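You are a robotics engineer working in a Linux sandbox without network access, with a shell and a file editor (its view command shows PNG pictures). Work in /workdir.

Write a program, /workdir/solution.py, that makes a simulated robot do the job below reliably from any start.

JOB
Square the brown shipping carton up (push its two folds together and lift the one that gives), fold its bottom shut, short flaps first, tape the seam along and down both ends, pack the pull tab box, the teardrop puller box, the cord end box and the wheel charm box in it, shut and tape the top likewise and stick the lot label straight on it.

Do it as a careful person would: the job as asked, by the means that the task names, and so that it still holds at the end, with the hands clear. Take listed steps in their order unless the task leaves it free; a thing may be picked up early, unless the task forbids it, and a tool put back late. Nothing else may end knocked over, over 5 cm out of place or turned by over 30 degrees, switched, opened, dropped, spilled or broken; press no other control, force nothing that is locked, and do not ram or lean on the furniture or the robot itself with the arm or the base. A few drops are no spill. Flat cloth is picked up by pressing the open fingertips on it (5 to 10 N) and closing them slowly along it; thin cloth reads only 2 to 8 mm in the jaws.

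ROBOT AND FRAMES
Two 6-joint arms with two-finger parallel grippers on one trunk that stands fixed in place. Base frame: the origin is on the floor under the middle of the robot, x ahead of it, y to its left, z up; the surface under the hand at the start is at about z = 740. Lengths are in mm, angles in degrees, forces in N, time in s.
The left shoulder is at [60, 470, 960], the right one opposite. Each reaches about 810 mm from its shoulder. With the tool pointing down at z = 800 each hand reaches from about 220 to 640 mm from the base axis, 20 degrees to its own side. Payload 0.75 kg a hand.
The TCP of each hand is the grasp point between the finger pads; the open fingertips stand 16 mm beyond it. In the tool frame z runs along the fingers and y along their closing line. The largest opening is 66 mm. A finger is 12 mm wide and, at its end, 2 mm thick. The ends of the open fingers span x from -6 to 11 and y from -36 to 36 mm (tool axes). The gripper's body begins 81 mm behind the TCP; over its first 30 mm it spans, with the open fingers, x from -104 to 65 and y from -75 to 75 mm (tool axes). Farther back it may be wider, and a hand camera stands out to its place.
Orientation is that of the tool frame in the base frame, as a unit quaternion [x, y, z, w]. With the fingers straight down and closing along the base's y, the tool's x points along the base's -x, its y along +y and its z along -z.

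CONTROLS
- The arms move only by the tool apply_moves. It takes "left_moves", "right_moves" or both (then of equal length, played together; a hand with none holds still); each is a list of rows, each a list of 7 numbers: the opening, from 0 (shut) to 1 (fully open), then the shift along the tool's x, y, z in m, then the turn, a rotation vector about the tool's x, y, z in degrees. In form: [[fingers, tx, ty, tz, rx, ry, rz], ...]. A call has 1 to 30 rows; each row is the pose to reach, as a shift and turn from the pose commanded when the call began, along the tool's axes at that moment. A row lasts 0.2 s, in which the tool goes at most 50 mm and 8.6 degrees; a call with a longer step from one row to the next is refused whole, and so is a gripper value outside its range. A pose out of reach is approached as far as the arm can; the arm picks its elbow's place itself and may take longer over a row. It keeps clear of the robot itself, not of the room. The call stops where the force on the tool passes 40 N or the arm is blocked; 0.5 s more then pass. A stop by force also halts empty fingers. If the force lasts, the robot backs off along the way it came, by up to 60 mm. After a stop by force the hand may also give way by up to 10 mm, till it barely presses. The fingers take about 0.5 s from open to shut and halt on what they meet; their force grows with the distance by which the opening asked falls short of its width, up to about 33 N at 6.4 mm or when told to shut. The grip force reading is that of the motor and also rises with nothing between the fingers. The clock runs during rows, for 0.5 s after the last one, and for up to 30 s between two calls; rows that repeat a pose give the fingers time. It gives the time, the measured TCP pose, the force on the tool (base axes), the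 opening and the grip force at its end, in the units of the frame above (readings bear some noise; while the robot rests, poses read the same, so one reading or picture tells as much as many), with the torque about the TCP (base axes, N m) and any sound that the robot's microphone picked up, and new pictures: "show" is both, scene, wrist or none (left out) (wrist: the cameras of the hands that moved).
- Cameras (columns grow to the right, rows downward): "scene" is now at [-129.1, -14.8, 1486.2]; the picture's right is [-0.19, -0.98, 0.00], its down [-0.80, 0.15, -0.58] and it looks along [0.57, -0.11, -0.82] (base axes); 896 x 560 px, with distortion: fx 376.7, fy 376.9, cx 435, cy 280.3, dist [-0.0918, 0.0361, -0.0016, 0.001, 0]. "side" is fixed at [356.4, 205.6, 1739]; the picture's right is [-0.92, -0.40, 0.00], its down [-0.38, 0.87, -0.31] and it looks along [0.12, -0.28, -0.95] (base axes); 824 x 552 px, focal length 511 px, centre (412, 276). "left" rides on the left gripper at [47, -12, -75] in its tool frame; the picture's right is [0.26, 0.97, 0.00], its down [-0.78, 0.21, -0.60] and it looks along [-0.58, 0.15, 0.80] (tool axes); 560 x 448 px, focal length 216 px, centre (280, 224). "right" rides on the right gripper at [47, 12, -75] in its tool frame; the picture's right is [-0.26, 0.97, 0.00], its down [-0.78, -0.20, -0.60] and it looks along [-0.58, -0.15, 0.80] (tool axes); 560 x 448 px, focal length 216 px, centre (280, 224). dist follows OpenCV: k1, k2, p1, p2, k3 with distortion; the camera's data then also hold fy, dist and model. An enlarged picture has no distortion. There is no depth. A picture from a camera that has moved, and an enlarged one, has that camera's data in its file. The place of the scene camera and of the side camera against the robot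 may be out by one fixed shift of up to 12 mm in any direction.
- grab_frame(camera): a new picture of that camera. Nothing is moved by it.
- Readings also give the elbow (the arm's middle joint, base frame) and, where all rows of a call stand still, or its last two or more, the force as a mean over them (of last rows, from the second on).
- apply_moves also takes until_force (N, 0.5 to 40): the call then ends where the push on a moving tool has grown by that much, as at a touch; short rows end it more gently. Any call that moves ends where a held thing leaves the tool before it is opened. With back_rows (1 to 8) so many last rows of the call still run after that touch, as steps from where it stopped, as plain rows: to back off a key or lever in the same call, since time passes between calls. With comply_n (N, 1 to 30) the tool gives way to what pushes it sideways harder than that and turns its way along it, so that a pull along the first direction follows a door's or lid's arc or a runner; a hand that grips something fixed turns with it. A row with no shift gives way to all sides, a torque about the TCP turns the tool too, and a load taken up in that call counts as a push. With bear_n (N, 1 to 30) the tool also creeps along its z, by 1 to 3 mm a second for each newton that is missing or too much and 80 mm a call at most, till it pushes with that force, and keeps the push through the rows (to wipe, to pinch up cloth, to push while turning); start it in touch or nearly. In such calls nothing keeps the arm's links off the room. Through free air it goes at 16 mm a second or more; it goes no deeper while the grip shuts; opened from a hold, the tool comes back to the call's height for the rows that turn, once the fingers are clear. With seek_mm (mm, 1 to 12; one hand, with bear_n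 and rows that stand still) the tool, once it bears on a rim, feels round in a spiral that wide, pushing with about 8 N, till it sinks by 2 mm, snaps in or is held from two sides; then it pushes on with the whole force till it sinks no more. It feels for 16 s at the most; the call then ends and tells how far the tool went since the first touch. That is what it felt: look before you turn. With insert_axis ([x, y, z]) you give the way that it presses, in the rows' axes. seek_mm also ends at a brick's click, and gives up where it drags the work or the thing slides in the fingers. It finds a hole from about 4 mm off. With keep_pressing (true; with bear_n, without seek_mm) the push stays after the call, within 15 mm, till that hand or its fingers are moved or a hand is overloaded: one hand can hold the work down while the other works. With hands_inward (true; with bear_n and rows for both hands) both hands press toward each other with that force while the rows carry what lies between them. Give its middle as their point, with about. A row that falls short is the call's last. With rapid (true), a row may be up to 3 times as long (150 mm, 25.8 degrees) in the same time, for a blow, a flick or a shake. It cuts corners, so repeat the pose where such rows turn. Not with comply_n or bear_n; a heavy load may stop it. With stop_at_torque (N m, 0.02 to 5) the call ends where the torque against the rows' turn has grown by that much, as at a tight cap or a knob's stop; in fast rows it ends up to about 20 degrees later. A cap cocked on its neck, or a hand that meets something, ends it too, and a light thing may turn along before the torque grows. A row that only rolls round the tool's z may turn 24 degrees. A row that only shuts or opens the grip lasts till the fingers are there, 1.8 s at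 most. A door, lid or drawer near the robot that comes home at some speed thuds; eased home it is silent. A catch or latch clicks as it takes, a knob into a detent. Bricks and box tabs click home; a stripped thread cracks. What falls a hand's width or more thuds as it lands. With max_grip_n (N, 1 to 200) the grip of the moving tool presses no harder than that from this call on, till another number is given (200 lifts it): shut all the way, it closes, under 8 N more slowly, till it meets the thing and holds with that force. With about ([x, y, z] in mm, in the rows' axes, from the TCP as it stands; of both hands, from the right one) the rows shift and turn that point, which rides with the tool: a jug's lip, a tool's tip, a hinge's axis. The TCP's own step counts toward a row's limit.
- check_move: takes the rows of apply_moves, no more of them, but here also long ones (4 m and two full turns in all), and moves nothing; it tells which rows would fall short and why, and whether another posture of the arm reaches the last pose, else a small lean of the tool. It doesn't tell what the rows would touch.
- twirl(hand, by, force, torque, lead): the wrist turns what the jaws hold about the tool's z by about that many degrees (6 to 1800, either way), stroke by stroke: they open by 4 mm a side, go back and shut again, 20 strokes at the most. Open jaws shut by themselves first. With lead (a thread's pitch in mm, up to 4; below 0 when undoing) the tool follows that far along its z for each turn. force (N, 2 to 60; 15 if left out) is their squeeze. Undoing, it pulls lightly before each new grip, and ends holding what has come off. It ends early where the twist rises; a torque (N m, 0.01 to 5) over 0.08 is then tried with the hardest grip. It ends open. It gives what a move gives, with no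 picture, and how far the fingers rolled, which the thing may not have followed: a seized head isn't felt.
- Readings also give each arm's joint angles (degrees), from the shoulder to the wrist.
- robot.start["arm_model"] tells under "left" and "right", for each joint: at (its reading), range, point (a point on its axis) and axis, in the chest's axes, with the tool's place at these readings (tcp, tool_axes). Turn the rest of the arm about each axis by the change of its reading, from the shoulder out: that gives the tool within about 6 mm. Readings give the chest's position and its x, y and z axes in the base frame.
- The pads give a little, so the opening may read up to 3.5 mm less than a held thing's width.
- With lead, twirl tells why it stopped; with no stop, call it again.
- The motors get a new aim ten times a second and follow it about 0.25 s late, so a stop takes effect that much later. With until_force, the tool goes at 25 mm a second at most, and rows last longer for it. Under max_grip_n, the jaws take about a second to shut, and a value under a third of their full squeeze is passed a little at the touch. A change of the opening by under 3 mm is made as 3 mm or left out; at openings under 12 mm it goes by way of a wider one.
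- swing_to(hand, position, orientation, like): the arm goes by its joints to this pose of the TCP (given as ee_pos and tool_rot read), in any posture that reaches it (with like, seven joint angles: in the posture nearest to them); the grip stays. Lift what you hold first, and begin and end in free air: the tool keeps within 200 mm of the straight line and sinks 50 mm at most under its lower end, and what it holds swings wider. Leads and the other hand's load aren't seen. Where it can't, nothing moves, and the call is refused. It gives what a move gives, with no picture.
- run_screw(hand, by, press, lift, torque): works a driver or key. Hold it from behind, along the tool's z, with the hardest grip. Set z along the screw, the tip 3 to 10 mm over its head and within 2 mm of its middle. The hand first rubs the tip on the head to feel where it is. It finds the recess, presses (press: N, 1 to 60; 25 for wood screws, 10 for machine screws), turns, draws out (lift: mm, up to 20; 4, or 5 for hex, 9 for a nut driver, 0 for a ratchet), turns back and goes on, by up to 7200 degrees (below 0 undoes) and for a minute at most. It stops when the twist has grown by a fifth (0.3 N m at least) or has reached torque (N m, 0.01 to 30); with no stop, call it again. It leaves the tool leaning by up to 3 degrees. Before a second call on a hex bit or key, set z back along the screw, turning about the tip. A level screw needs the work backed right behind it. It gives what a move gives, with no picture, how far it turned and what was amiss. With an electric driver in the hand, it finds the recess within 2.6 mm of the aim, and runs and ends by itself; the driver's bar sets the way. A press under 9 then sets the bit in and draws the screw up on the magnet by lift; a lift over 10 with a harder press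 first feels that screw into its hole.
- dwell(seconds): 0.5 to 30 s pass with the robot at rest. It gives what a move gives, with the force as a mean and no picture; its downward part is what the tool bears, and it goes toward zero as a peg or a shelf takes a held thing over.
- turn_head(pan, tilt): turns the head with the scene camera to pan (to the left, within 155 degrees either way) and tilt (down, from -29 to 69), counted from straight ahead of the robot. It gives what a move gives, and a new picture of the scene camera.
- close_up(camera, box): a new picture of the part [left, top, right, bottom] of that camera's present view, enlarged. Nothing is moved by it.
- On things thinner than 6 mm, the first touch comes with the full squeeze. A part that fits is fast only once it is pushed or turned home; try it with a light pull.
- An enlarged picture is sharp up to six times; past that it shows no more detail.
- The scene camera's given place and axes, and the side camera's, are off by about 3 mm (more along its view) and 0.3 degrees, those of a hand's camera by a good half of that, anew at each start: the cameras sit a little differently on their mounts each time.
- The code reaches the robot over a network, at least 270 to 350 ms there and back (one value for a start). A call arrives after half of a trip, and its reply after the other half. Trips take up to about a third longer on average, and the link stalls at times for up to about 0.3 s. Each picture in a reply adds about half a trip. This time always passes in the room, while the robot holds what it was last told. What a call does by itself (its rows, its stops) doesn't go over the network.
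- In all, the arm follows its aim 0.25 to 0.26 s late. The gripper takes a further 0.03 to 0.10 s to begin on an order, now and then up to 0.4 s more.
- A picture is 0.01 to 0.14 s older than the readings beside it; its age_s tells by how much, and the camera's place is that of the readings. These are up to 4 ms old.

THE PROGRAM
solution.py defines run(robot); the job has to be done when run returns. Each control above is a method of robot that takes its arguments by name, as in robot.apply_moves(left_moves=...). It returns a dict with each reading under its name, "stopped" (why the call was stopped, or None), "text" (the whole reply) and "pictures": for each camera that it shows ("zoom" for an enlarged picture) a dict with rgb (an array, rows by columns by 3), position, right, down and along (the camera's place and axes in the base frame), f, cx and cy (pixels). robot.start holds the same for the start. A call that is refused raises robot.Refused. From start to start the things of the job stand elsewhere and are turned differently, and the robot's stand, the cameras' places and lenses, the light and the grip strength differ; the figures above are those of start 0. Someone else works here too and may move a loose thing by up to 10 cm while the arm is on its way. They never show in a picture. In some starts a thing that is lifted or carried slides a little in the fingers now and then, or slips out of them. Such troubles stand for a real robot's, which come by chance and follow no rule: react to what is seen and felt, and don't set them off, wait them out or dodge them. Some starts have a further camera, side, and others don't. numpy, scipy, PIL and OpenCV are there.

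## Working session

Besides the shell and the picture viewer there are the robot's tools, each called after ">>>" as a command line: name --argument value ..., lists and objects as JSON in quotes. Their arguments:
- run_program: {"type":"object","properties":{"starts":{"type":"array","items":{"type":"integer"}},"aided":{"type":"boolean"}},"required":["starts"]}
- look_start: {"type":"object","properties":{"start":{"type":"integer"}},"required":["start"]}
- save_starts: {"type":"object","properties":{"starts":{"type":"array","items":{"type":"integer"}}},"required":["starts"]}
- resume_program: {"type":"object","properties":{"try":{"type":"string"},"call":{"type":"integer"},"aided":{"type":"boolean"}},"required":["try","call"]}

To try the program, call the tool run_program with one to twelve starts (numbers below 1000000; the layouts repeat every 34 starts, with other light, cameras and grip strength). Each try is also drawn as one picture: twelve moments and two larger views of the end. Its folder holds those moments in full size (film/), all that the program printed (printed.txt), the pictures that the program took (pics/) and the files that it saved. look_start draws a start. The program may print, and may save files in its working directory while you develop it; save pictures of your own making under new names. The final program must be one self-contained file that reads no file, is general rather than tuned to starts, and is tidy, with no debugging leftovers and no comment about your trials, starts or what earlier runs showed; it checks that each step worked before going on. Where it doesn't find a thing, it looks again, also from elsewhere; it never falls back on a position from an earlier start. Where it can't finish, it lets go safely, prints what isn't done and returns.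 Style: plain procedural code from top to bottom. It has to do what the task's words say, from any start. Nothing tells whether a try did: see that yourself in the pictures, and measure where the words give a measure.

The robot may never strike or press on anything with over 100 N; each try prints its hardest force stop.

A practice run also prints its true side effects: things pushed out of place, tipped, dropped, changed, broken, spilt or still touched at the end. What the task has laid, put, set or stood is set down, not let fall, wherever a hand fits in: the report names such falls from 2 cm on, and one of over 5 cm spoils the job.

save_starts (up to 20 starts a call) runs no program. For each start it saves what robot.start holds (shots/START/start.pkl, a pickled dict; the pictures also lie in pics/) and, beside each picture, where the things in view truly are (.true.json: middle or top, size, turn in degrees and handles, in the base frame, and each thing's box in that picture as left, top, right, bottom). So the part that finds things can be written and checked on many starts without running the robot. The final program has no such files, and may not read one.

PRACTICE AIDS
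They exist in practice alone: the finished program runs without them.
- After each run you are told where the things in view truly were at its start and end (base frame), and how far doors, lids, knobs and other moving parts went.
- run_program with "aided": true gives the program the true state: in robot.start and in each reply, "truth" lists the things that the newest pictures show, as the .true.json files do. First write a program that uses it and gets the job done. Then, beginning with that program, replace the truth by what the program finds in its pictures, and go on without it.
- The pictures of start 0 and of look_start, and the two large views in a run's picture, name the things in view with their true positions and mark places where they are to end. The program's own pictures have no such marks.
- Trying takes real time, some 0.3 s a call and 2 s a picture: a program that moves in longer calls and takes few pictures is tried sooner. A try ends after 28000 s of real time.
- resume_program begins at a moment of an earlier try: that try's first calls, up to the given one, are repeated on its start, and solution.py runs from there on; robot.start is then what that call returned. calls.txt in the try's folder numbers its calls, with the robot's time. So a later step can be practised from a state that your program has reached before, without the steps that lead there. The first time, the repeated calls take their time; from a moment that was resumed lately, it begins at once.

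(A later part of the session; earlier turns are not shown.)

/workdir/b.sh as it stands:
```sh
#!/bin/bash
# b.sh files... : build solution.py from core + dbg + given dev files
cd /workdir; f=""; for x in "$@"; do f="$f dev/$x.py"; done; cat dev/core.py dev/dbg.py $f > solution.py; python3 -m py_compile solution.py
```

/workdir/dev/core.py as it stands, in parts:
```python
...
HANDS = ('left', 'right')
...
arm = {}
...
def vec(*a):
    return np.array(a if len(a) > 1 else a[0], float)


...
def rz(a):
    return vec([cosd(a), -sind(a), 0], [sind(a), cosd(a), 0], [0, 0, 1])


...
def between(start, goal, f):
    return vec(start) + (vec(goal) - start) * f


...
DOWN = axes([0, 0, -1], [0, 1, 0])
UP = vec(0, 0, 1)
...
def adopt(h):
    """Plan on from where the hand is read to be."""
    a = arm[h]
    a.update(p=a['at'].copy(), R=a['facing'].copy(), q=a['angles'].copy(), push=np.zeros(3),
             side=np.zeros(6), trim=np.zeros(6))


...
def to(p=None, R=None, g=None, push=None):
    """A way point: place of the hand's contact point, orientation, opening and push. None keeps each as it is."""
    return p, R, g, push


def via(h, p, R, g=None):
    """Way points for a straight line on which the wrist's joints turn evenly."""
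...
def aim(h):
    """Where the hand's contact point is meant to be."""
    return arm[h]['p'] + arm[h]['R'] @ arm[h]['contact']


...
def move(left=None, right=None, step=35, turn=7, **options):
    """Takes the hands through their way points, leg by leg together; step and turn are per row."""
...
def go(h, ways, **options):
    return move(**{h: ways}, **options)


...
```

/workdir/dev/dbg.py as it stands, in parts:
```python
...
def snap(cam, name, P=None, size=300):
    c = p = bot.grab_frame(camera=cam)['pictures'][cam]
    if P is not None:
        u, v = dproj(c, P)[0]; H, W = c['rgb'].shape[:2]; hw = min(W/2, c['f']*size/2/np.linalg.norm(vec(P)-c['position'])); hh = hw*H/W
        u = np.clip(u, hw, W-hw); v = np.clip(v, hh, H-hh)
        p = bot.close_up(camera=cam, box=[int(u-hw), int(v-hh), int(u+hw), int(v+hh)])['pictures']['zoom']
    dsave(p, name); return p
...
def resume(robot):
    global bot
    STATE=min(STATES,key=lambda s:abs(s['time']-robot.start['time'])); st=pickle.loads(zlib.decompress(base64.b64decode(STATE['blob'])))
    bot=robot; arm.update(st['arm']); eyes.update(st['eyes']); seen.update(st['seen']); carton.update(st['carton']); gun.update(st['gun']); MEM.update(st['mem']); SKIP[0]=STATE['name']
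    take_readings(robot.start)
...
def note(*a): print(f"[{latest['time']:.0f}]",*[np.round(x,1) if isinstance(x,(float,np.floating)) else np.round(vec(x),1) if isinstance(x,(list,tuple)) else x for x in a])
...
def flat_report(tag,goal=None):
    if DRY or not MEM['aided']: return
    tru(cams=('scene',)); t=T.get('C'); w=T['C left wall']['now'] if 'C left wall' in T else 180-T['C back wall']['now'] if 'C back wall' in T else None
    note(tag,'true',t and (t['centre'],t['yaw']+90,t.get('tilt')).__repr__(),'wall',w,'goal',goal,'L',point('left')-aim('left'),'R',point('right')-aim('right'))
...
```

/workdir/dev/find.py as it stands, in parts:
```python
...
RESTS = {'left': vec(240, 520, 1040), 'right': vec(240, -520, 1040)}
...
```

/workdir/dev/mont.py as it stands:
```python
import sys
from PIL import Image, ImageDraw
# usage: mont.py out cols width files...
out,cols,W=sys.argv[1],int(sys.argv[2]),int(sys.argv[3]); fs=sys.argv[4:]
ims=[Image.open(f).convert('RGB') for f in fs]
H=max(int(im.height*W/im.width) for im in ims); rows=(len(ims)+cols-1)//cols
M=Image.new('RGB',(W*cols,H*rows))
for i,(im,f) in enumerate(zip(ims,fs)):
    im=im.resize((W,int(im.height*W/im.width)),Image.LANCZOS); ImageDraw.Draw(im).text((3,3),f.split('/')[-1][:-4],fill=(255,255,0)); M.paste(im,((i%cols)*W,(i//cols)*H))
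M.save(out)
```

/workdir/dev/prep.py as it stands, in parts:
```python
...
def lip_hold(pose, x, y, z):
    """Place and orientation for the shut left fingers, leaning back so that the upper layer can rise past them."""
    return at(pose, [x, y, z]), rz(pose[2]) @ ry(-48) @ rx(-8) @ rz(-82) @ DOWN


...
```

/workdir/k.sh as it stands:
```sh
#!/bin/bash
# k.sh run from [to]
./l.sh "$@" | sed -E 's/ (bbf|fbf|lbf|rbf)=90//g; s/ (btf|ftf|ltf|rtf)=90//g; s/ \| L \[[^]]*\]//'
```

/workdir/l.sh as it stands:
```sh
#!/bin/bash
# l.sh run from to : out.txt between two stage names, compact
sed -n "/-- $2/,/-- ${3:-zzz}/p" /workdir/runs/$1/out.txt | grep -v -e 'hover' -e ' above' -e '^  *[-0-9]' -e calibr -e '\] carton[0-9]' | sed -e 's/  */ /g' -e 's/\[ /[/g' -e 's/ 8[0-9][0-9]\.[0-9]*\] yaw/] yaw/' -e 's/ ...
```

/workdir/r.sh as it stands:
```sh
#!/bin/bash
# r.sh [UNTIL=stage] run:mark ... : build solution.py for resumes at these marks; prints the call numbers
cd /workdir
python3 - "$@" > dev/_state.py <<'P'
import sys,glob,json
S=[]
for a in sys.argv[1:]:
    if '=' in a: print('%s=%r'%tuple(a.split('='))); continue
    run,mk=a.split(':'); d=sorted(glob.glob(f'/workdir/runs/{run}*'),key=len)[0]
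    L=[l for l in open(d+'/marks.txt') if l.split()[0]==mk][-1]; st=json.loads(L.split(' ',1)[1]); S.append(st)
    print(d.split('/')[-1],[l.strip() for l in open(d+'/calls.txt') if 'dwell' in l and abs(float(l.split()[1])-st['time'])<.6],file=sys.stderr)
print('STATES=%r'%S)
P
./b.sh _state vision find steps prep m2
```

```bash
cd /workdir; for s in 0 6 9 18 27 29; do echo "== $s"; grep -E 'TROUBLE|Trying|>> (stop|the call|.*stopped|.*reach)' runs/075_start$s/out.txt | cut -c1-230; done; python3 dev/mont.py v/a.png 3 500 runs/075_start29/taped*.png runs/075_start29/end.png
```

```text
== 0
Trying again, as the tape gun slipped in the hand.
   >> stopped in row 3 (right hand): the force on the tool passed its limit at 40 N (the readings are from after the stop); the commanded pose is now the measured one
Trying again, as stopped in row 3 (right hand): the force on the tool passed its limit at 40 N (the readings are from after the stop); the commanded pose is now the measured one.
TROUBLE the tape did not stick on an end wall ['run:1901', 'job:1888', 'attempt:1457', 'tape_up:1301', 'tape_seam:1267', 'tape_wall:1247', 'require:341']
== 6
   >> stopped in row 3 (right hand): the held thing left the tool; the commanded pose is now the measured one
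   >> stopped in row 3 (right hand): the force on the tool passed its limit at 40 N (the readings are from after the stop); the commanded pose is now the measured one
Trying again, as stopped in row 3 (right hand): the force on the tool passed its limit at 40 N (the readings are from after the stop); the commanded pose is now the measured one.
   >> stopped in row 3 (right hand): the force on the tool passed its limit at 40 N (the readings are from after the stop); the commanded pose is now the measured one
TROUBLE stopped in row 3 (right hand): the force on the tool passed its limit at 40 N (the readings are from after the stop); the commanded pose is now the measured one ['run:1901', 'job:1888', 'attempt:1462', 'let_go:1440', 'put_
== 9
   >> stopped in row 2 (left hand): the force on the tool passed its limit at 48 N (the readings are from after the stop); the commanded pose is now the measured one
Trying again, as stopped in row 2 (left hand): the force on the tool passed its limit at 48 N (the readings are from after the stop); the commanded pose is now the measured one.
   >> stopped in row 2 (left hand): the force on the tool passed its limit at 46 N (the readings are from after the stop); the commanded pose is now the measured one
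Trying again, as stopped in row 2 (left hand): the force on the tool passed its limit at 46 N (the readings are from after the stop); the commanded pose is now the measured one.
   >> stopped in row 2 (left hand): the force on the tool passed its limit at 40 N (the readings are from after the stop); the commanded pose is now the measured one
TROUBLE stopped in row 2 (left hand): the force on the tool passed its limit at 40 N (the readings are from after the stop); the commanded pose is now the measured one ['run:1901', 'job:1866', 'park_boxes:1704', 'attempt:1457', 'p
== 18
Trying again, as the carton does not look as it should.
Trying again, as the carton does not look as it should.
TROUBLE the carton does not look as it should ['run:1901', 'job:1870', 'attempt:1457', 'stand_carton_up:1817', 'see_carton:888', 'require:341']
== 27
   >> stopped in row 9 (right hand): the force on the tool passed its limit at 40 N (the readings are from after the stop); the commanded pose is now the measured one
Trying again, as stopped in row 9 (right hand): the force on the tool passed its limit at 40 N (the readings are from after the stop); the commanded pose is now the measured one.
Trying again, as the carton was moved.
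TROUBLE the carton was moved ['run:1901', 'job:1868', 'attempt:1457', 'square_carton:1768', 'require:341']
== 29
   >> stopped in row 5 (left hand): the held thing left the tool; the commanded pose is now the measured one
Trying again, as the cord end box slipped out of the hand.
   >> stopped in row 3 (right hand): the held thing left the tool; the commanded pose is now the measured one
```

View /workdir/v/a.png

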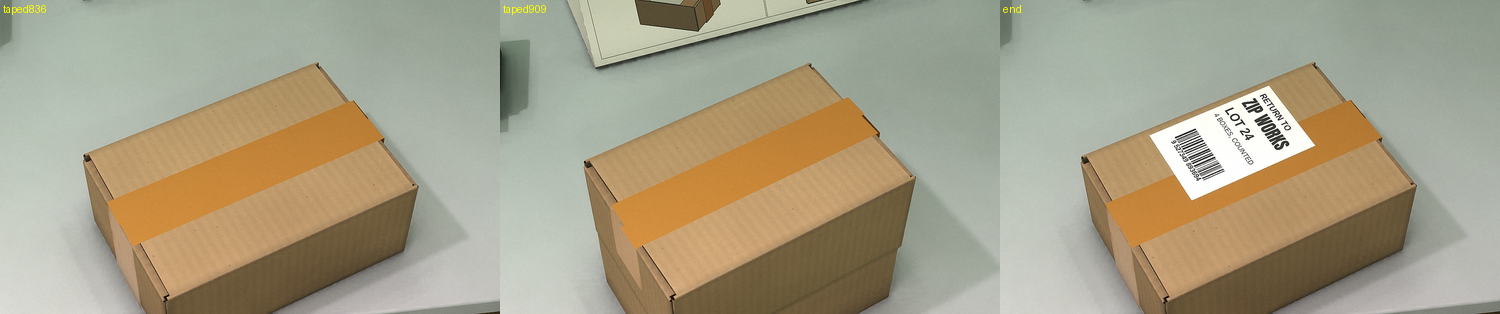

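```bash
cd /workdir; echo == 18; ./k.sh 075_start18 square | tail -22; grep -n stand_carton runs/075_start18/log.txt | cut -c1-170 | head -12; echo == 27;  ./k.sh 075_start27 square | tail -32
```

```text
== 18
[235] -- square
[252] dragged true ([447.0, -229.0, 742.0], -27.0, 0) wall 2.0 goal [445. -235. -31.5] L [-1.9 0.6 -1.2] R [0.4 -0.5 1. ]
[264] dragged true ([452.0, -237.0, 742.0], -32.0, 0) wall 2.0 goal [445. -235. -31.5] L [-2.2 0.6 -1.2] R [1.2 0.1 0.4]
[288] lip in 50 3.8
[290] lip 741.1 6.5 2.7
[307] 40 true ([458.0, -239.0, 742.0], -32.0, 0) wall 39.1 goal None L [4.6 2.1 -0.1] R [1. -2.6 0.3]
[317] top true ([465.0, -235.0, 742.0], -30.0, 0) wall 135.0 goal None L [7.5 3.7 0. ] R [3.6 -2. 6.1]
[323] rest true ([465.0, -235.0, 742.0], -30.0, 0) wall 82.6 goal None L [7.7 3.8 0.1] R [0.2 -0.8 -0.7]
[334] top true ([472.0, -230.0, 742.0], -28.0, 0) wall 135.0 goal None L [11.2 5.7 -0.3] R [4.6 -1.4 7.3]
[340] rest true ([472.0, -230.0, 742.0], -28.0, 0) wall 88.9 goal None L [11.2 5.7 -0.2] R [-0.1 -0.4 -0.1]
[356] -- stand
Trying again, as the carton does not look as it should.
Trying again, as the carton does not look as it should.
TROUBLE the carton does not look as it should ['run:1901', 'job:1870', 'attempt:1457', 'stand_carton_up:1817', 'see_carton:888', 'require:341']
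== 27
[247] -- square
[262] dragged true ([471.0, -125.0, 742.0], -5.0, 0) wall 2.0 goal [475. -130. -6.8] L [-1.7 -0.5 -1.1] R [1.4 0. 0.9]
[284] lip in 25 5.4
[287] lip 740.6 6.5 3.4
[301] 40 true ([479.0, -124.0, 742.0], -6.0, 0) wall 40.3 goal None L [3.4 1.3 0.9] R [2.9 -3.3 1.8]
[311] top true ([483.0, -119.0, 742.0], -5.0, 0) wall 135.0 goal None L [1.8 2.1 -2.2] R [4.7 -0.3 7.4]
[317] rest true ([482.0, -117.0, 742.0], -5.0, 0) wall 81.5 goal None L [1.8 2. -2.1] R [-0.9 -0.3 0.7]
[327] top true ([493.0, -45.0, 742.0], -10.0, 0) wall 108.0 goal None L [1.8 2.1 -2.1] R [0.9 2.6 3.8]
[333] rest true ([493.0, -45.0, 742.0], -10.0, 0) wall 81.5 goal None L [1.8 2.1 -2.1] R [-1.3 -0.7 0.4]
 >> stopped in row 9 (right hand): the force on the tool passed its limit at 40 N 
Trying again, as stopped in row 9 (right hand): the force on the tool passed its limit at 40 N 
Trying again, as the carton was moved.
TROUBLE the carton was moved ['run:1901', 'job:1868', 'attempt:1457', 'square_carton:1768', 'require:341']
```

View /workdir/runs/075_start18/film.png

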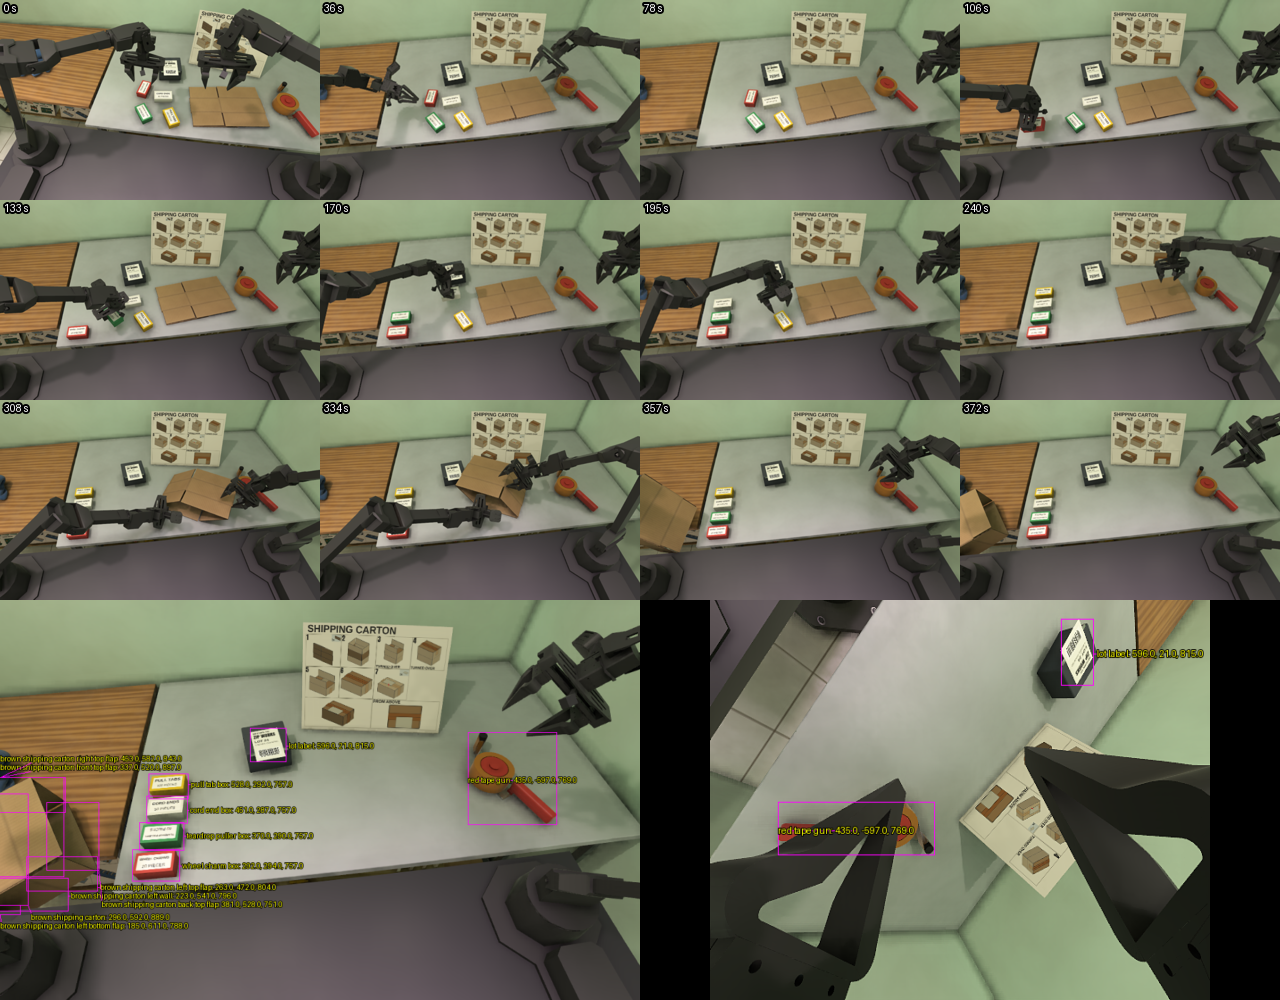

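```bash
cd /workdir; awk '$1>=333 && $1<=357' runs/075_start18/log.txt | cut -c1-260; grep -n "^\[34[0-9]\]" runs/075_start18/out.txt | cut -c1-120; ls runs/075_start18/*.png | tail -8; ls runs/075_start18/pics | tail -12; awk '$1>=300' runs/075_start27/log.txt | cut -c1-200 | head -20; grep -E "^\[3[0-9][0-9]\] carton" runs/075_start27/out.txt
```

```text
334 square_carton:1793 sweep:1774 r [426 -223 836] e[4.6 -1.4 7.3] r[1 -1 -1] F[-14 -11 14] w65.7 q[23 14 125 92 26 -28]
340 square_carton:1795 sweep:1774 r [353 -349 872] e[-0.1 -0.4 -0.1] r[-0 -0 1] F[10 3 -4] w66.0 q[10 -7 137 44 36 7]
346 square_carton:1804 l [388 -62 900] e[1.1 1.5 -3.1] r[0 0 0] F[6 -12 -6] w0.0 q[65 32 86 -46 23 -16] | r [320 -400 972] e[0.4 -0.1 -0.5] r[-0 -0 0] F[0 1 -7] w66.0 q[-1 -25 131 32 61 16]
347 square_carton:1806 rest:804 l [388 -62 1000] e[0.9 -0.1 -1.7] r[0 0 0] F[2 -2 -6] w0.0 q[65 25 77 -29 36 -35]
354 square_carton:1806 rest:805 l [240 520 1040] e[2.3 -0.3 -0.2] r[-0 -0 0] F[-3 -1 -6] w0.0 q[-14 -32 119 0 93 -14]
39:[340] rest true ([472.0, -230.0, 742.0], -28.0, 0) wall 88.9 goal None L [11.2  5.7 -0.2] R [-0.1 -0.4 -0.1]
40:[340] carton03 [ 468.1 -227.   -28.2   88.3] share 0.57
runs/075_start18/carton01.png
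runs/075_start18/carton02.png
runs/075_start18/carton03.png
runs/075_start18/carton04.png
runs/075_start18/carton05.png
runs/075_start18/carton06.png
runs/075_start18/film.png
262_zoom.json
262_zoom.png
263_scene.json
263_scene.png
264_side.json
264_side.png
268_zoom.json
268_zoom.png
269_scene.json
269_scene.png
270_side.json
270_side.png
301 square_carton:1784 sweep:1774 r [421 -341 827] e[2.9 -3.3 1.8] r[0 -0 -1] F[1 -3 -7] w66.0 q[7 15 117 42 47 -14]
311 square_carton:1793 sweep:1774 r [451 -135 837] e[4.7 -0.3 7.4] r[1 -0 -1] F[-9 -6 7] w65.2 q[27 28 100 67 42 -15]
317 square_carton:1795 sweep:1774 r [436 -280 873] e[-0.9 -0.3 0.7] r[0 0 0] F[11 3 -4] w65.6 q[15 14 109 40 52 -3]
327 square_carton:1793 sweep:1774 r [451 -127 837] e[0.9 2.6 3.8] r[1 0 -1] F[-8 -5 4] w66.0 q[28 29 99 67 42 -14]
333 square_carton:1795 sweep:1774 r [438 -272 873] e[-1.3 -0.7 0.4] r[0 0 -0] F[12 3 -4] w65.6 q[16 15 108 40 52 -2]
348 square_carton:1793 sweep:1774 r [469 -58 850] e[-0.6 -0.4 0.1] r[-0 0 -0] F[9 6 -6] w65.8 q[35 35 85 58 39 5]
352 let_go:1448 l [337 -79 1000] e[0.1 0.1 1.8] r[-0 -0 0] F[2 -4 -5] w13.0 q[76 37 55 -43 67 -1] | r [464 -91 1000] e[-0.2 -1 1.4] r[0 -0 0] F[2 2 -7] w65.6 q[32 21 79 44 54 25]
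355 square_carton:1756 rest:804 l [337 -79 1002] e[0.4 0.6 1.1] r[-0 -0 -0] F[3 -16 0] w13.0 q[76 37 56 -43 67 -0] | r [464 -91 1003] e[-0.1 -0.1 1.5] r[0 -0 -0] F[8 4 -2] w65.6 q[32 20 79 43 54 25]
362 square_carton:1756 rest:805 l [240 520 1040] e[0.8 -0.5 0.3] r[-0 -0 0] F[-4 -2 -6] w13.0 q[-14 -32 120 0 92 -14] | r [240 -520 1040] e[-0.9 -0.5 0.5] r[-0 -0 0] F[5 -0 2] w65.6 q[-5 -34 121 -0 92
370 square_carton:1767 l [378 27 850] e[0.3 -1.4 1.3] r[-0 -0 -0] F[-5 7 3] w0.0 q[67 30 102 -74 34 31] | r [443 -166 985] e[1.1 0.8 1.4] r[0 -0 -0] F[-8 -5 -2] w65.6 q[29 13 88 33 58 26]
376 let_go:1448 l [346 39 1000] e[0.1 -0.3 0.9] r[0 -0 -0] F[1 -2 -6] w13.0 q[71 12 97 -51 47 2] | r [438 -193 1031] e[-0.2 -0.1 1.9] r[-0 -0 -0] F[2 2 -5] w65.6 q[26 9 86 32 65 29]
379 square_carton:1756 rest:804 l [346 39 1001] e[-0.1 0.3 0.5] r[-0 -0 -0] F[4 -6 -2] w13.0 q[71 12 98 -51 47 2] | r [438 -193 1033] e[-1.1 -0.5 1.8] r[0 0 -0] F[1 0 -5] w65.6 q[26 8 86 31 66 29]
385 square_carton:1756 rest:805 l [240 520 1040] e[0.5 -0 1.3] r[-0 -0 -0] F[-4 -2 -4] w13.0 q[-14 -32 120 0 92 -14] | r [240 -520 1040] e[-0.8 -0.3 -0.5] r[0 0 0] F[6 1 4] w65.6 q[-6 -33 121 0 92 -6]
394 square_carton:1767 l [378 27 850] e[0.9 -2 0.8] r[-1 0 -0] F[-3 9 4] w0.0 q[67 30 102 -74 33 31] | r [444 -161 985] e[0.6 0.7 1.4] r[0 0 -0] F[-8 -5 -0] w65.6 q[29 14 88 34 57 27]
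[301] carton01 [ 487.3 -128.4   -6.1   39.8] share 0.63
[317] carton02 [ 487.3 -120.1   -5.3   83.7] share 0.60
[333] carton03 [501.  -42.6  -8.5  79.9] share 0.68
[362] carton04 [503.  -37.4 -10.6  89.3] share 0.61
[370] carton05 [504.4 -31.  -10.6  89. ] share 0.53
[385] carton06 [503.1 -36.9 -10.7  91.3] share 0.70
[394] carton07 [504.3 -30.5 -10.5  88.8] share 0.53
```

View /workdir/runs/075_start27/film.png

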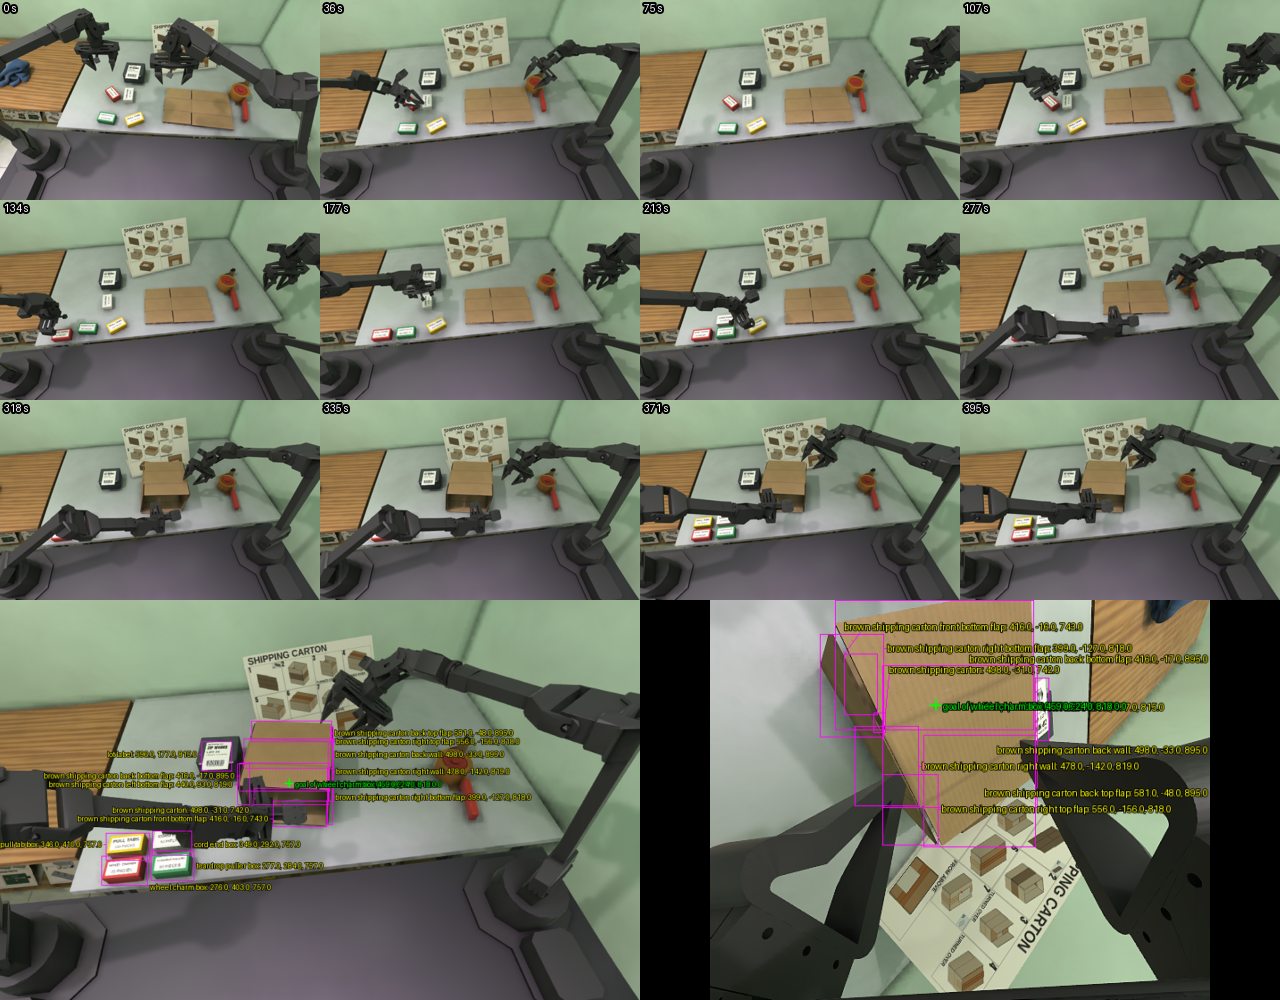

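```bash
cd /workdir; ls runs/075_start18/pics/*.png | tail -14; python3 dev/mont.py v/a.png 2 700 runs/075_start18/carton03.png runs/075_start18/film/09* runs/075_start18/carton02.png runs/075_start27/carton02.png; cat dev/sweep.py | head -40
```

```text
runs/075_start18/pics/246_scene.png
runs/075_start18/pics/248_scene.png
runs/075_start18/pics/249_zoom.png
runs/075_start18/pics/250_scene.png
runs/075_start18/pics/251_side.png
runs/075_start18/pics/256_zoom.png
runs/075_start18/pics/257_scene.png
runs/075_start18/pics/258_side.png
runs/075_start18/pics/262_zoom.png
runs/075_start18/pics/263_scene.png
runs/075_start18/pics/264_side.png
runs/075_start18/pics/268_zoom.png
runs/075_start18/pics/269_scene.png
runs/075_start18/pics/270_side.png
"""hand point cloud (tool frame)"""
import numpy as np
def _b(xs,ys,zs,d=8):
    g=lambda a:np.linspace(a[0],a[1],int(abs(a[1]-a[0])/d)+2)
    P=np.array([(x,y,z) for x in g(xs) for y in g(ys) for z in g(zs)]); return P
def cloud(g=1):
    P=[_b((-22,30),(-75,75),(-108,-81)),_b((45,65),(-15,15),(-95,-73)),_b((-104,0),(-22,22),(-140,-100)),_b((-30,30),(-30,30),(-200,-108),15)]
    for z in np.arange(16,-82,-6):
        f=np.clip((16-z)/74,0,1); t=2+min(16-z,60)*.36
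        for s in(1,-1): P.append(_b((-3-25*f,8+20*f),(s*33*g,s*(33*g+t)),(z,z)))
    return np.vstack(P)
```

View /workdir/v/a.png

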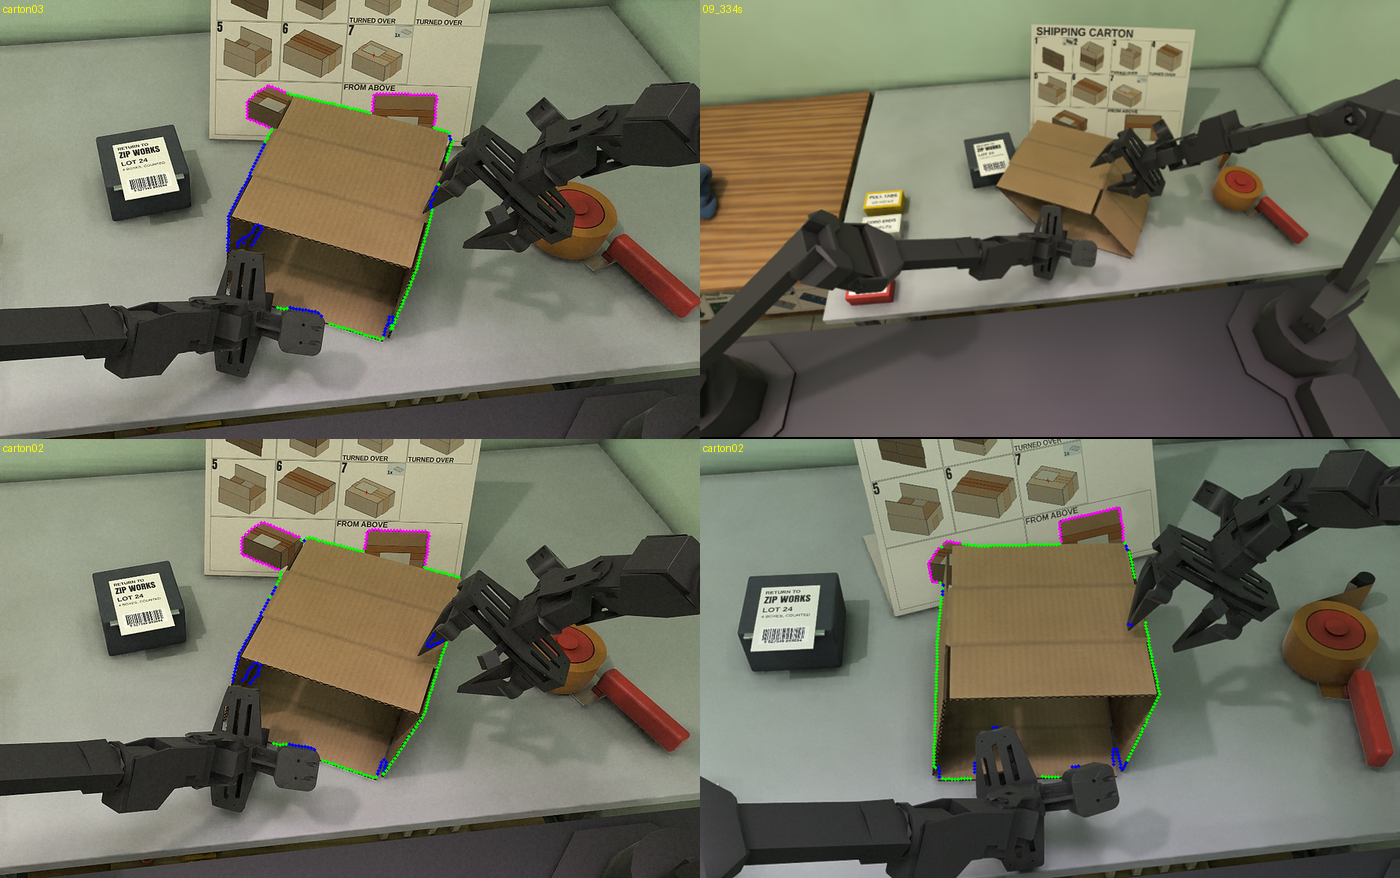

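```bash
cd /workdir; awk '$2>=338 && $2<=348' runs/075_start18/calls.txt | cut -c1-200; awk '$1>=286 && $1<=293' runs/075_start18/log.txt | cut -c1-170; tail -3 runs/075_start18/marks.txt | cut -c1-60
```

```text
222 340.1 s apply_moves
223 340.4 s grab_frame
224 340.9 s close_up
225 342.1 s grab_frame
226 342.5 s grab_frame
227 345.9 s apply_moves
228 347.4 s apply_moves
286 square_carton:1769 hold_lip:1737 settle:309 l [364 -125 748] e[0.3 -0.5 -0.7] r[0 -0 0] F[-4 11 6] w0.0 q[70 57 70 -69 22 11]
288 square_carton:1769 hold_lip:1738 l [377 -133 745] e[-1.4 -0.3 0.3] r[0 0 -0] F[-5 12 7] w0.0 q[69 59 65 -63 22 5]
289 square_carton:1769 hold_lip:1740 feel:324 l [379 -135 737] e[-0.9 -4 7.6] r[-0 -1 -1] F[-4 8 10] w0.0 q[69 60 64 -64 22 5]
290 square_carton:1769 hold_lip:1740 feel:335 l [377 -133 743] e[1.6 -3.1 0.4] r[-0 0 -0] F[-0 -2 5] w0.0 q[69 60 64 -63 21 5]
292 square_carton:1769 hold_lip:1744 l [377 -133 743] e[3.3 -0.5 0.1] r[-1 1 1] F[3 -10 8] w0.0 q[69 60 65 -63 21 6]
park {"time": 77.6, "name": "park", "blob": "eJzNnHtclFX6wLm
square {"time": 235.2, "name": "square", "blob": "eJzNnHlAVN
stand {"time": 355.6, "name": "stand", "blob": "eJzNnHlAVNX+
```

```bash
cd /workdir; cat > dev/e38.py <<'E'


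def run(robot):
    resume(robot)
    for h in HANDS: adopt(h); arm[h]['sent'] = arm[h]['read']
    arm['left']['g'] = 0; arm['right']['g'] = 1
    arm['left']['contact'], arm['right']['contact'] = vec(6, 2, 16), vec(2.5, -33, 16)
    pose = vec(462, -232, -30); ahead, across, _ = rz(pose[2]).T
    P = vec(400, -150, 820)
    def show(k):
        snap('side', f's{k}', P, 500); snap('left', f'l{k}'); flat_report(str(k)); note(aim('left'), arm['left']['force'])
    show(0)
    p0 = vec(377, -133, 743) - 10 * ahead + 12 * UP; p1 = lip_hold(pose, -150, 110, 900)[0]
    move([to(vec(377, -133, 743)), to(p0)], [to(), to(aim('right') - 25 * across + 25 * UP)]); show(1)
    for k, f in enumerate((.25, .5, 1)):
        go('left', to(between(p0, p1, f))); show(k + 2)
E
./r.sh 075_start18:square; ./b.sh _state vision find steps prep e38
```

```text
075_start18 ['164 235.2 s dwell']
```

>>> resume_program --try "075_start18" --call 226 --aided true

```text
start 18: the program ran to its end; ended at 361 s after 24 calls; force stops 0; side effects: none; picture: runs/076_start18/film.png
truly, at the start (base frame, mm): brown shipping carton middle [427.0, -208.0, 742.0], turned -84.0 degrees; pull tab box middle [321.0, -7.0, 757.0], turned -153.0 degrees; brown shipping carton inside top [388.0, -212.0, 818.0], turned -84.0 degrees; teardrop puller box middle [328.0, 124.0, 757.0], turned -145.0 degrees; cord end box middle [439.0, 43.0, 757.0], turned -83.0 degrees; wheel charm box middle [476.0, 146.0, 757.0], turned 169.0 degrees; lot label middle [596.0, 21.0, 815.0], turned -82.0 degrees; brown shipping carton left bottom flap middle [344.0, -181.0, 748.0], turned to 0.0 degrees (shut 90.0, open 0.0); brown shipping carton front bottom flap middle [344.0, -216.0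, 742.0], turned to 0.0 degrees (shut 90.0, open 0.0); label feeder middle [622.0, 25.0, 777.0], turned -82.0 degrees; brown shipping carton left wall middle [423.0, -173.0, 748.0], turned to 2.0 degrees (shut 90.0, open 0.0); brown shipping carton left top flap middle [503.0, -164.0, 748.0], turned to 0.0 degrees (shut 90.0, open 0.0); brown shipping carton back bottom flap middle [360.0, -365.0, 751.0], turned to 0.0 degrees (shut 90.0, open 0.0); brown shipping carton front top flap middle [511.0, -199.0, 742.0], turned to 0.0 degrees (shut 90.0, open 0.0); brown shipping carton back wall middle [443.0, -357.0, 751.0], turned to 178.0 degrees (shut 90.0, open 0.0)
truly, at the end (base frame, mm): brown shipping carton middle [462.0, -225.0, 742.0], turned -117.0 degrees; pull tab box middle [528.0, 292.0, 757.0], turned -91.0 degrees; teardrop puller box middle [371.0, 289.0, 757.0], turned 90.0 degrees; cord end box middle [451.0, 287.0, 757.0], turned -90.0 degrees; wheel charm box middle [292.0, 294.0, 757.0], turned -90.0 degrees; lot label middle [596.0, 21.0, 815.0], turned -82.0 degrees; brown shipping carton left bottom flap middle [439.0, -94.0, 819.0], turned to 0.1 degrees (shut 90.0, open 0.0); brown shipping carton right wall middle [409.0, -330.0, 818.0], turned to 86.2 degrees (shut 90.0, open 0.0); brown shipping carton right bottom flap middle [338.0, -293.0, 818.0], turned to 0.0 degrees (shut 90.0, open 0.0); brown shipping carton back bottom flap middle [383.0, -196.0, 895.0], turned to 0.0 degrees (shut 90.0, open 0.0); brown shipping carton back wall middle [458.0, -234.0, 895.0], turned to 93.8 degrees (shut 90.0, open 0.0); brown shipping carton right top flap middle [480.0, -366.0, 818.0], turned to 0.0 degrees (shut 90.0, open 0.0); brown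 shipping carton left wall middle [510.0, -130.0, 819.0], turned to 86.2 degrees (shut 90.0, open 0.0); brown shipping carton back top flap middle [532.0, -272.0, 895.0], turned to 0.0 degrees (shut 90.0, open 0.0); brown shipping carton front bottom flap middle [387.0, -188.0, 742.0], turned to -0.0 degrees (shut 90.0, open 0.0); brown shipping carton left top flap middle [582.0, -166.0, 819.0], turned to 0.0 degrees (shut 90.0, open 0.0)
truly, parts that move: brown shipping carton left bottom flap turns from 90 (shut) to 0 (open) degrees: 0 at the start, 0 to 0.1 on the way, 0.1 at the end; brown shipping carton front bottom flap turns from 90 (shut) to 0 (open) degrees: 0 at the start, -0.1 to 0.2 on the way, -0 at the end; brown shipping carton left wall turns from 90 (shut) to 0 (open) degrees: 2 at the start, 2 to 135 on the way, 86.2 at the end; brown shipping carton left top flap turns from 90 (shut) to 0 (open) degrees: 0 at the start, 0 to 0 on the way, 0 at the end; brown shipping carton back bottom flap turns from 90 (shut) to 0 (open) degrees: 0 at the start, 0 to 0 on the way, 0 at the end; brown shipping carton front top flap turns from 90 (shut) to 0 (open) degrees: 0 at the start, 0 to 0.2 on the way, 0.2 at the end; brown shipping carton back wall turns from 90 (shut) to 0 (open) degrees: 178 at the start, 45 to 178 on the way, 93.8 at the end; brown shipping carton back top flap turns from 90 (shut) to 0 (open) degrees: 0 at the start, 0 to 0 on the way, 0 at the end
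```

```bash
cd /workdir; cut -c1-150 runs/076_start18/out.txt; python3 dev/mont.py v/a.png 5 380 runs/076_start18/s?.png runs/076_start18/l?.png
```

```text
   >> taken
[342] 0 true ([472.0, -230.0, 742.0], -28.0, 0) wall 88.9 goal None L [0. 0. 0.] R [0. 0. 0.]
[342] [ 387.8 -127.8  743.5] [ 0.6  0.8 13.1]
[347] 1 true ([462.0, -225.0, 742.0], -27.0, 0) wall 86.2 goal None L [ -7.1   2.  -13.7] R [ 0.9 -1.   3.8]
[347] [ 368.3 -128.   755. ] [  5.3 -14.4 -11.2]
[351] 2 true ([462.0, -225.0, 742.0], -27.0, 0) wall 86.2 goal None L [ -4.8   2.4 -13.5] R [-0.2 -1.4  3.3]
[351] [ 373.  -111.4  791.2] [  5.  -13.2  -8.7]
[354] 3 true ([462.0, -225.0, 742.0], -27.0, 0) wall 86.2 goal None L [ -4.    1.6 -12.7] R [-0.4 -1.3  3.4]
[354] [377.7 -94.9 827.5] [  3.7 -13.3  -7.8]
[358] 4 true ([462.0, -225.0, 742.0], -27.0, 0) wall 86.2 goal None L [ -4.6   1.1 -12.2] R [-0.5 -1.3  3.5]
[358] [387.1 -61.7 900. ] [  5.2 -11.6  -4.9]
```

View /workdir/v/a.png

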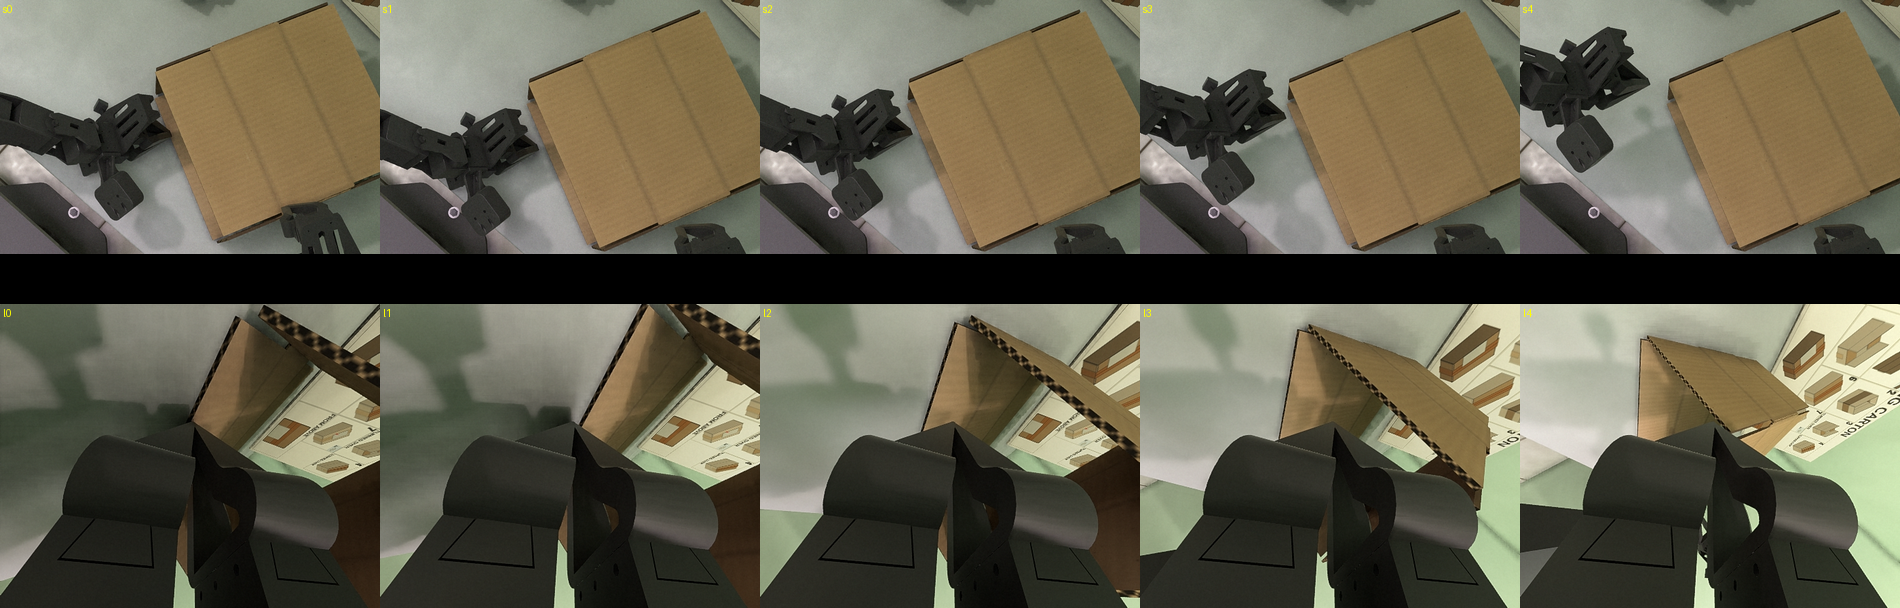

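```bash
cd /workdir; cat > dev/e38.py <<'E'


def run(robot):
    resume(robot)
    for h in HANDS: adopt(h); arm[h]['sent'] = arm[h]['read']
    arm['left']['g'] = 0; arm['right']['g'] = 1
    arm['left']['contact'], arm['right']['contact'] = vec(6, 2, 16), vec(2.5, -33, 16)
    P = vec(400, -100, 880)
    def show(k):
        snap('side', f's{k}', P, 600); snap('scene', f'l{k}', P, 600); flat_report(str(k)); note(aim('left'), arm['left']['force'])
    show(0)
    ways = via('left', RESTS['left'], DOWN)
    go('left', ways[:2]); show(1)
    go('left', ways[2:5]); show(2)
E
./b.sh _state vision find steps prep e38
```

```text
(no output)
```

>>> resume_program --try "075_start18" --call 228 --aided true

```text
start 18: the program ran to its end; ended at 361 s after 17 calls; force stops 0; side effects: lot carton front bottom is still touched; picture: runs/077_start18/film.png
truly, at the start (base frame, mm): brown shipping carton middle [427.0, -208.0, 742.0], turned -84.0 degrees; pull tab box middle [321.0, -7.0, 757.0], turned -153.0 degrees; brown shipping carton inside top [388.0, -212.0, 818.0], turned -84.0 degrees; teardrop puller box middle [328.0, 124.0, 757.0], turned -145.0 degrees; cord end box middle [439.0, 43.0, 757.0], turned -83.0 degrees; wheel charm box middle [476.0, 146.0, 757.0], turned 169.0 degrees; lot label middle [596.0, 21.0, 815.0], turned -82.0 degrees; brown shipping carton left bottom flap middle [344.0, -181.0, 748.0], turned to 0.0 degrees (shut 90.0, open 0.0); brown shipping carton front bottom flap middle [344.0, -216.0, 742.0], turned to 0.0 degrees (shut 90.0, open 0.0); label feeder middle [622.0, 25.0, 777.0], turned -82.0 degrees; brown shipping carton left wall middle [423.0, -173.0, 748.0], turned to 2.0 degrees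 (shut 90.0, open 0.0); brown shipping carton left top flap middle [503.0, -164.0, 748.0], turned to 0.0 degrees (shut 90.0, open 0.0); brown shipping carton back bottom flap middle [360.0, -365.0, 751.0], turned to 0.0 degrees (shut 90.0, open 0.0); brown shipping carton front top flap middle [511.0, -199.0, 742.0], turned to 0.0 degrees (shut 90.0, open 0.0); brown shipping carton back wall middle [443.0, -357.0, 751.0], turned to 178.0 degrees (shut 90.0, open 0.0)
truly, at the end (base frame, mm): brown shipping carton middle [278.0, 109.0, 921.0], turned -100.0 degrees; pull tab box middle [528.0, 292.0, 757.0], turned -91.0 degrees; brown shipping carton inside top [362.0, 94.0, 926.0], turned -100.0 degrees; teardrop puller box middle [371.0, 289.0, 757.0], turned 90.0 degrees; cord end box middle [451.0, 287.0, 757.0], turned -90.0 degrees; wheel charm box middle [292.0, 294.0, 757.0], turned -90.0 degrees; lot label middle [596.0, 21.0, 815.0], turned -82.0 degrees; brown shipping carton front bottom flap middle [311.0, 99.0, 998.0], turned to 0.6 degrees (shut 90.0, open 0.0); brown shipping carton left bottom flap middle [396.0, 189.0, 969.0], turned to 0.1 degrees (shut 90.0, open 0.0); brown shipping carton left wall middle [364.0, 199.0, 896.0], turned to 82.4 degrees (shut 90.0, open 0.0); brown shipping carton back bottom flap middle [445.0, 59.0, 935.0], turned to 0.0 degrees (shut 90.0, open 0.0); brown shipping carton right bottom flap middle [357.0, -30.0, 956.0], turned to 0.0 degrees (shut 90.0, open 0.0); brown shipping carton back wall middle [412.0, 70.0, 858.0], turned to 97.6 degrees (shut 90.0, open 0.0); brown shipping carton front top flap middle [245.0, 120.0, 845.0], turned to 0.2 degrees (shut 90.0, open 0.0); brown shipping carton right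 wall middle [326.0, -21.0, 883.0], turned to 82.4 degrees (shut 90.0, open 0.0); brown shipping carton left top flap middle [333.0, 209.0, 823.0], turned to 0.0 degrees (shut 90.0, open 0.0)
truly, parts that move: brown shipping carton left bottom flap turns from 90 (shut) to 0 (open) degrees: 0 at the start, 0 to 0.1 on the way, 0.1 at the end; brown shipping carton front bottom flap turns from 90 (shut) to 0 (open) degrees: 0 at the start, -0.1 to 0.8 on the way, 0.6 at the end; brown shipping carton left wall turns from 90 (shut) to 0 (open) degrees: 2 at the start, 2 to 88.9 on the way, 82.4 at the end; brown shipping carton left top flap turns from 90 (shut) to 0 (open) degrees: 0 at the start, 0 to 0 on the way, 0 at the end; brown shipping carton back bottom flap turns from 90 (shut) to 0 (open) degrees: 0 at the start, 0 to 0 on the way, 0 at the end; brown shipping carton front top flap turns from 90 (shut) to 0 (open) degrees: 0 at the start, 0 to 0.2 on the way, 0.2 at the end; brown shipping carton back wall turns from 90 (shut) to 0 (open) degrees: 178 at the start, 91.1 to 178 on the way, 97.6 at the end; brown shipping carton right bottom flap turns from 90 (shut) to 0 (open) degrees: 0 at the start, 0 to 0 on the way, 0 at the end
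```

```bash
cd /workdir; cut -c1-150 runs/077_start18/out.txt; python3 dev/mont.py v/a.png 3 560 runs/077_start18/s?.png runs/077_start18/l?.png
```

```text
[347] 0 true ([355.0, -99.0, 879.0], -29.0, 96) wall 83.0 goal None L [0. 0. 0.] R [0. 0. 0.]
[347] [388.7 -61.8 998.4] [ 2.  -3.1 -6.3]
[352] 1 true ([317.0, -4.0, 912.0], -23.0, 108) wall 83.0 goal None L [ 0.6 -0.8 25.8] R [ 0.6 -0.2  1. ]
[352] [ 367.5   21.3 1004.4] [  5.8 -12.8  -0.7]
[357] 2 true ([278.0, 109.0, 921.0], -10.0, 114) wall 82.4 goal None L [-1.3  0.3 19.6] R [ 1.1 -0.3  1.9]
[357] [ 335.6  146.  1013.3] [ 5.3 -8.9  0.9]
```

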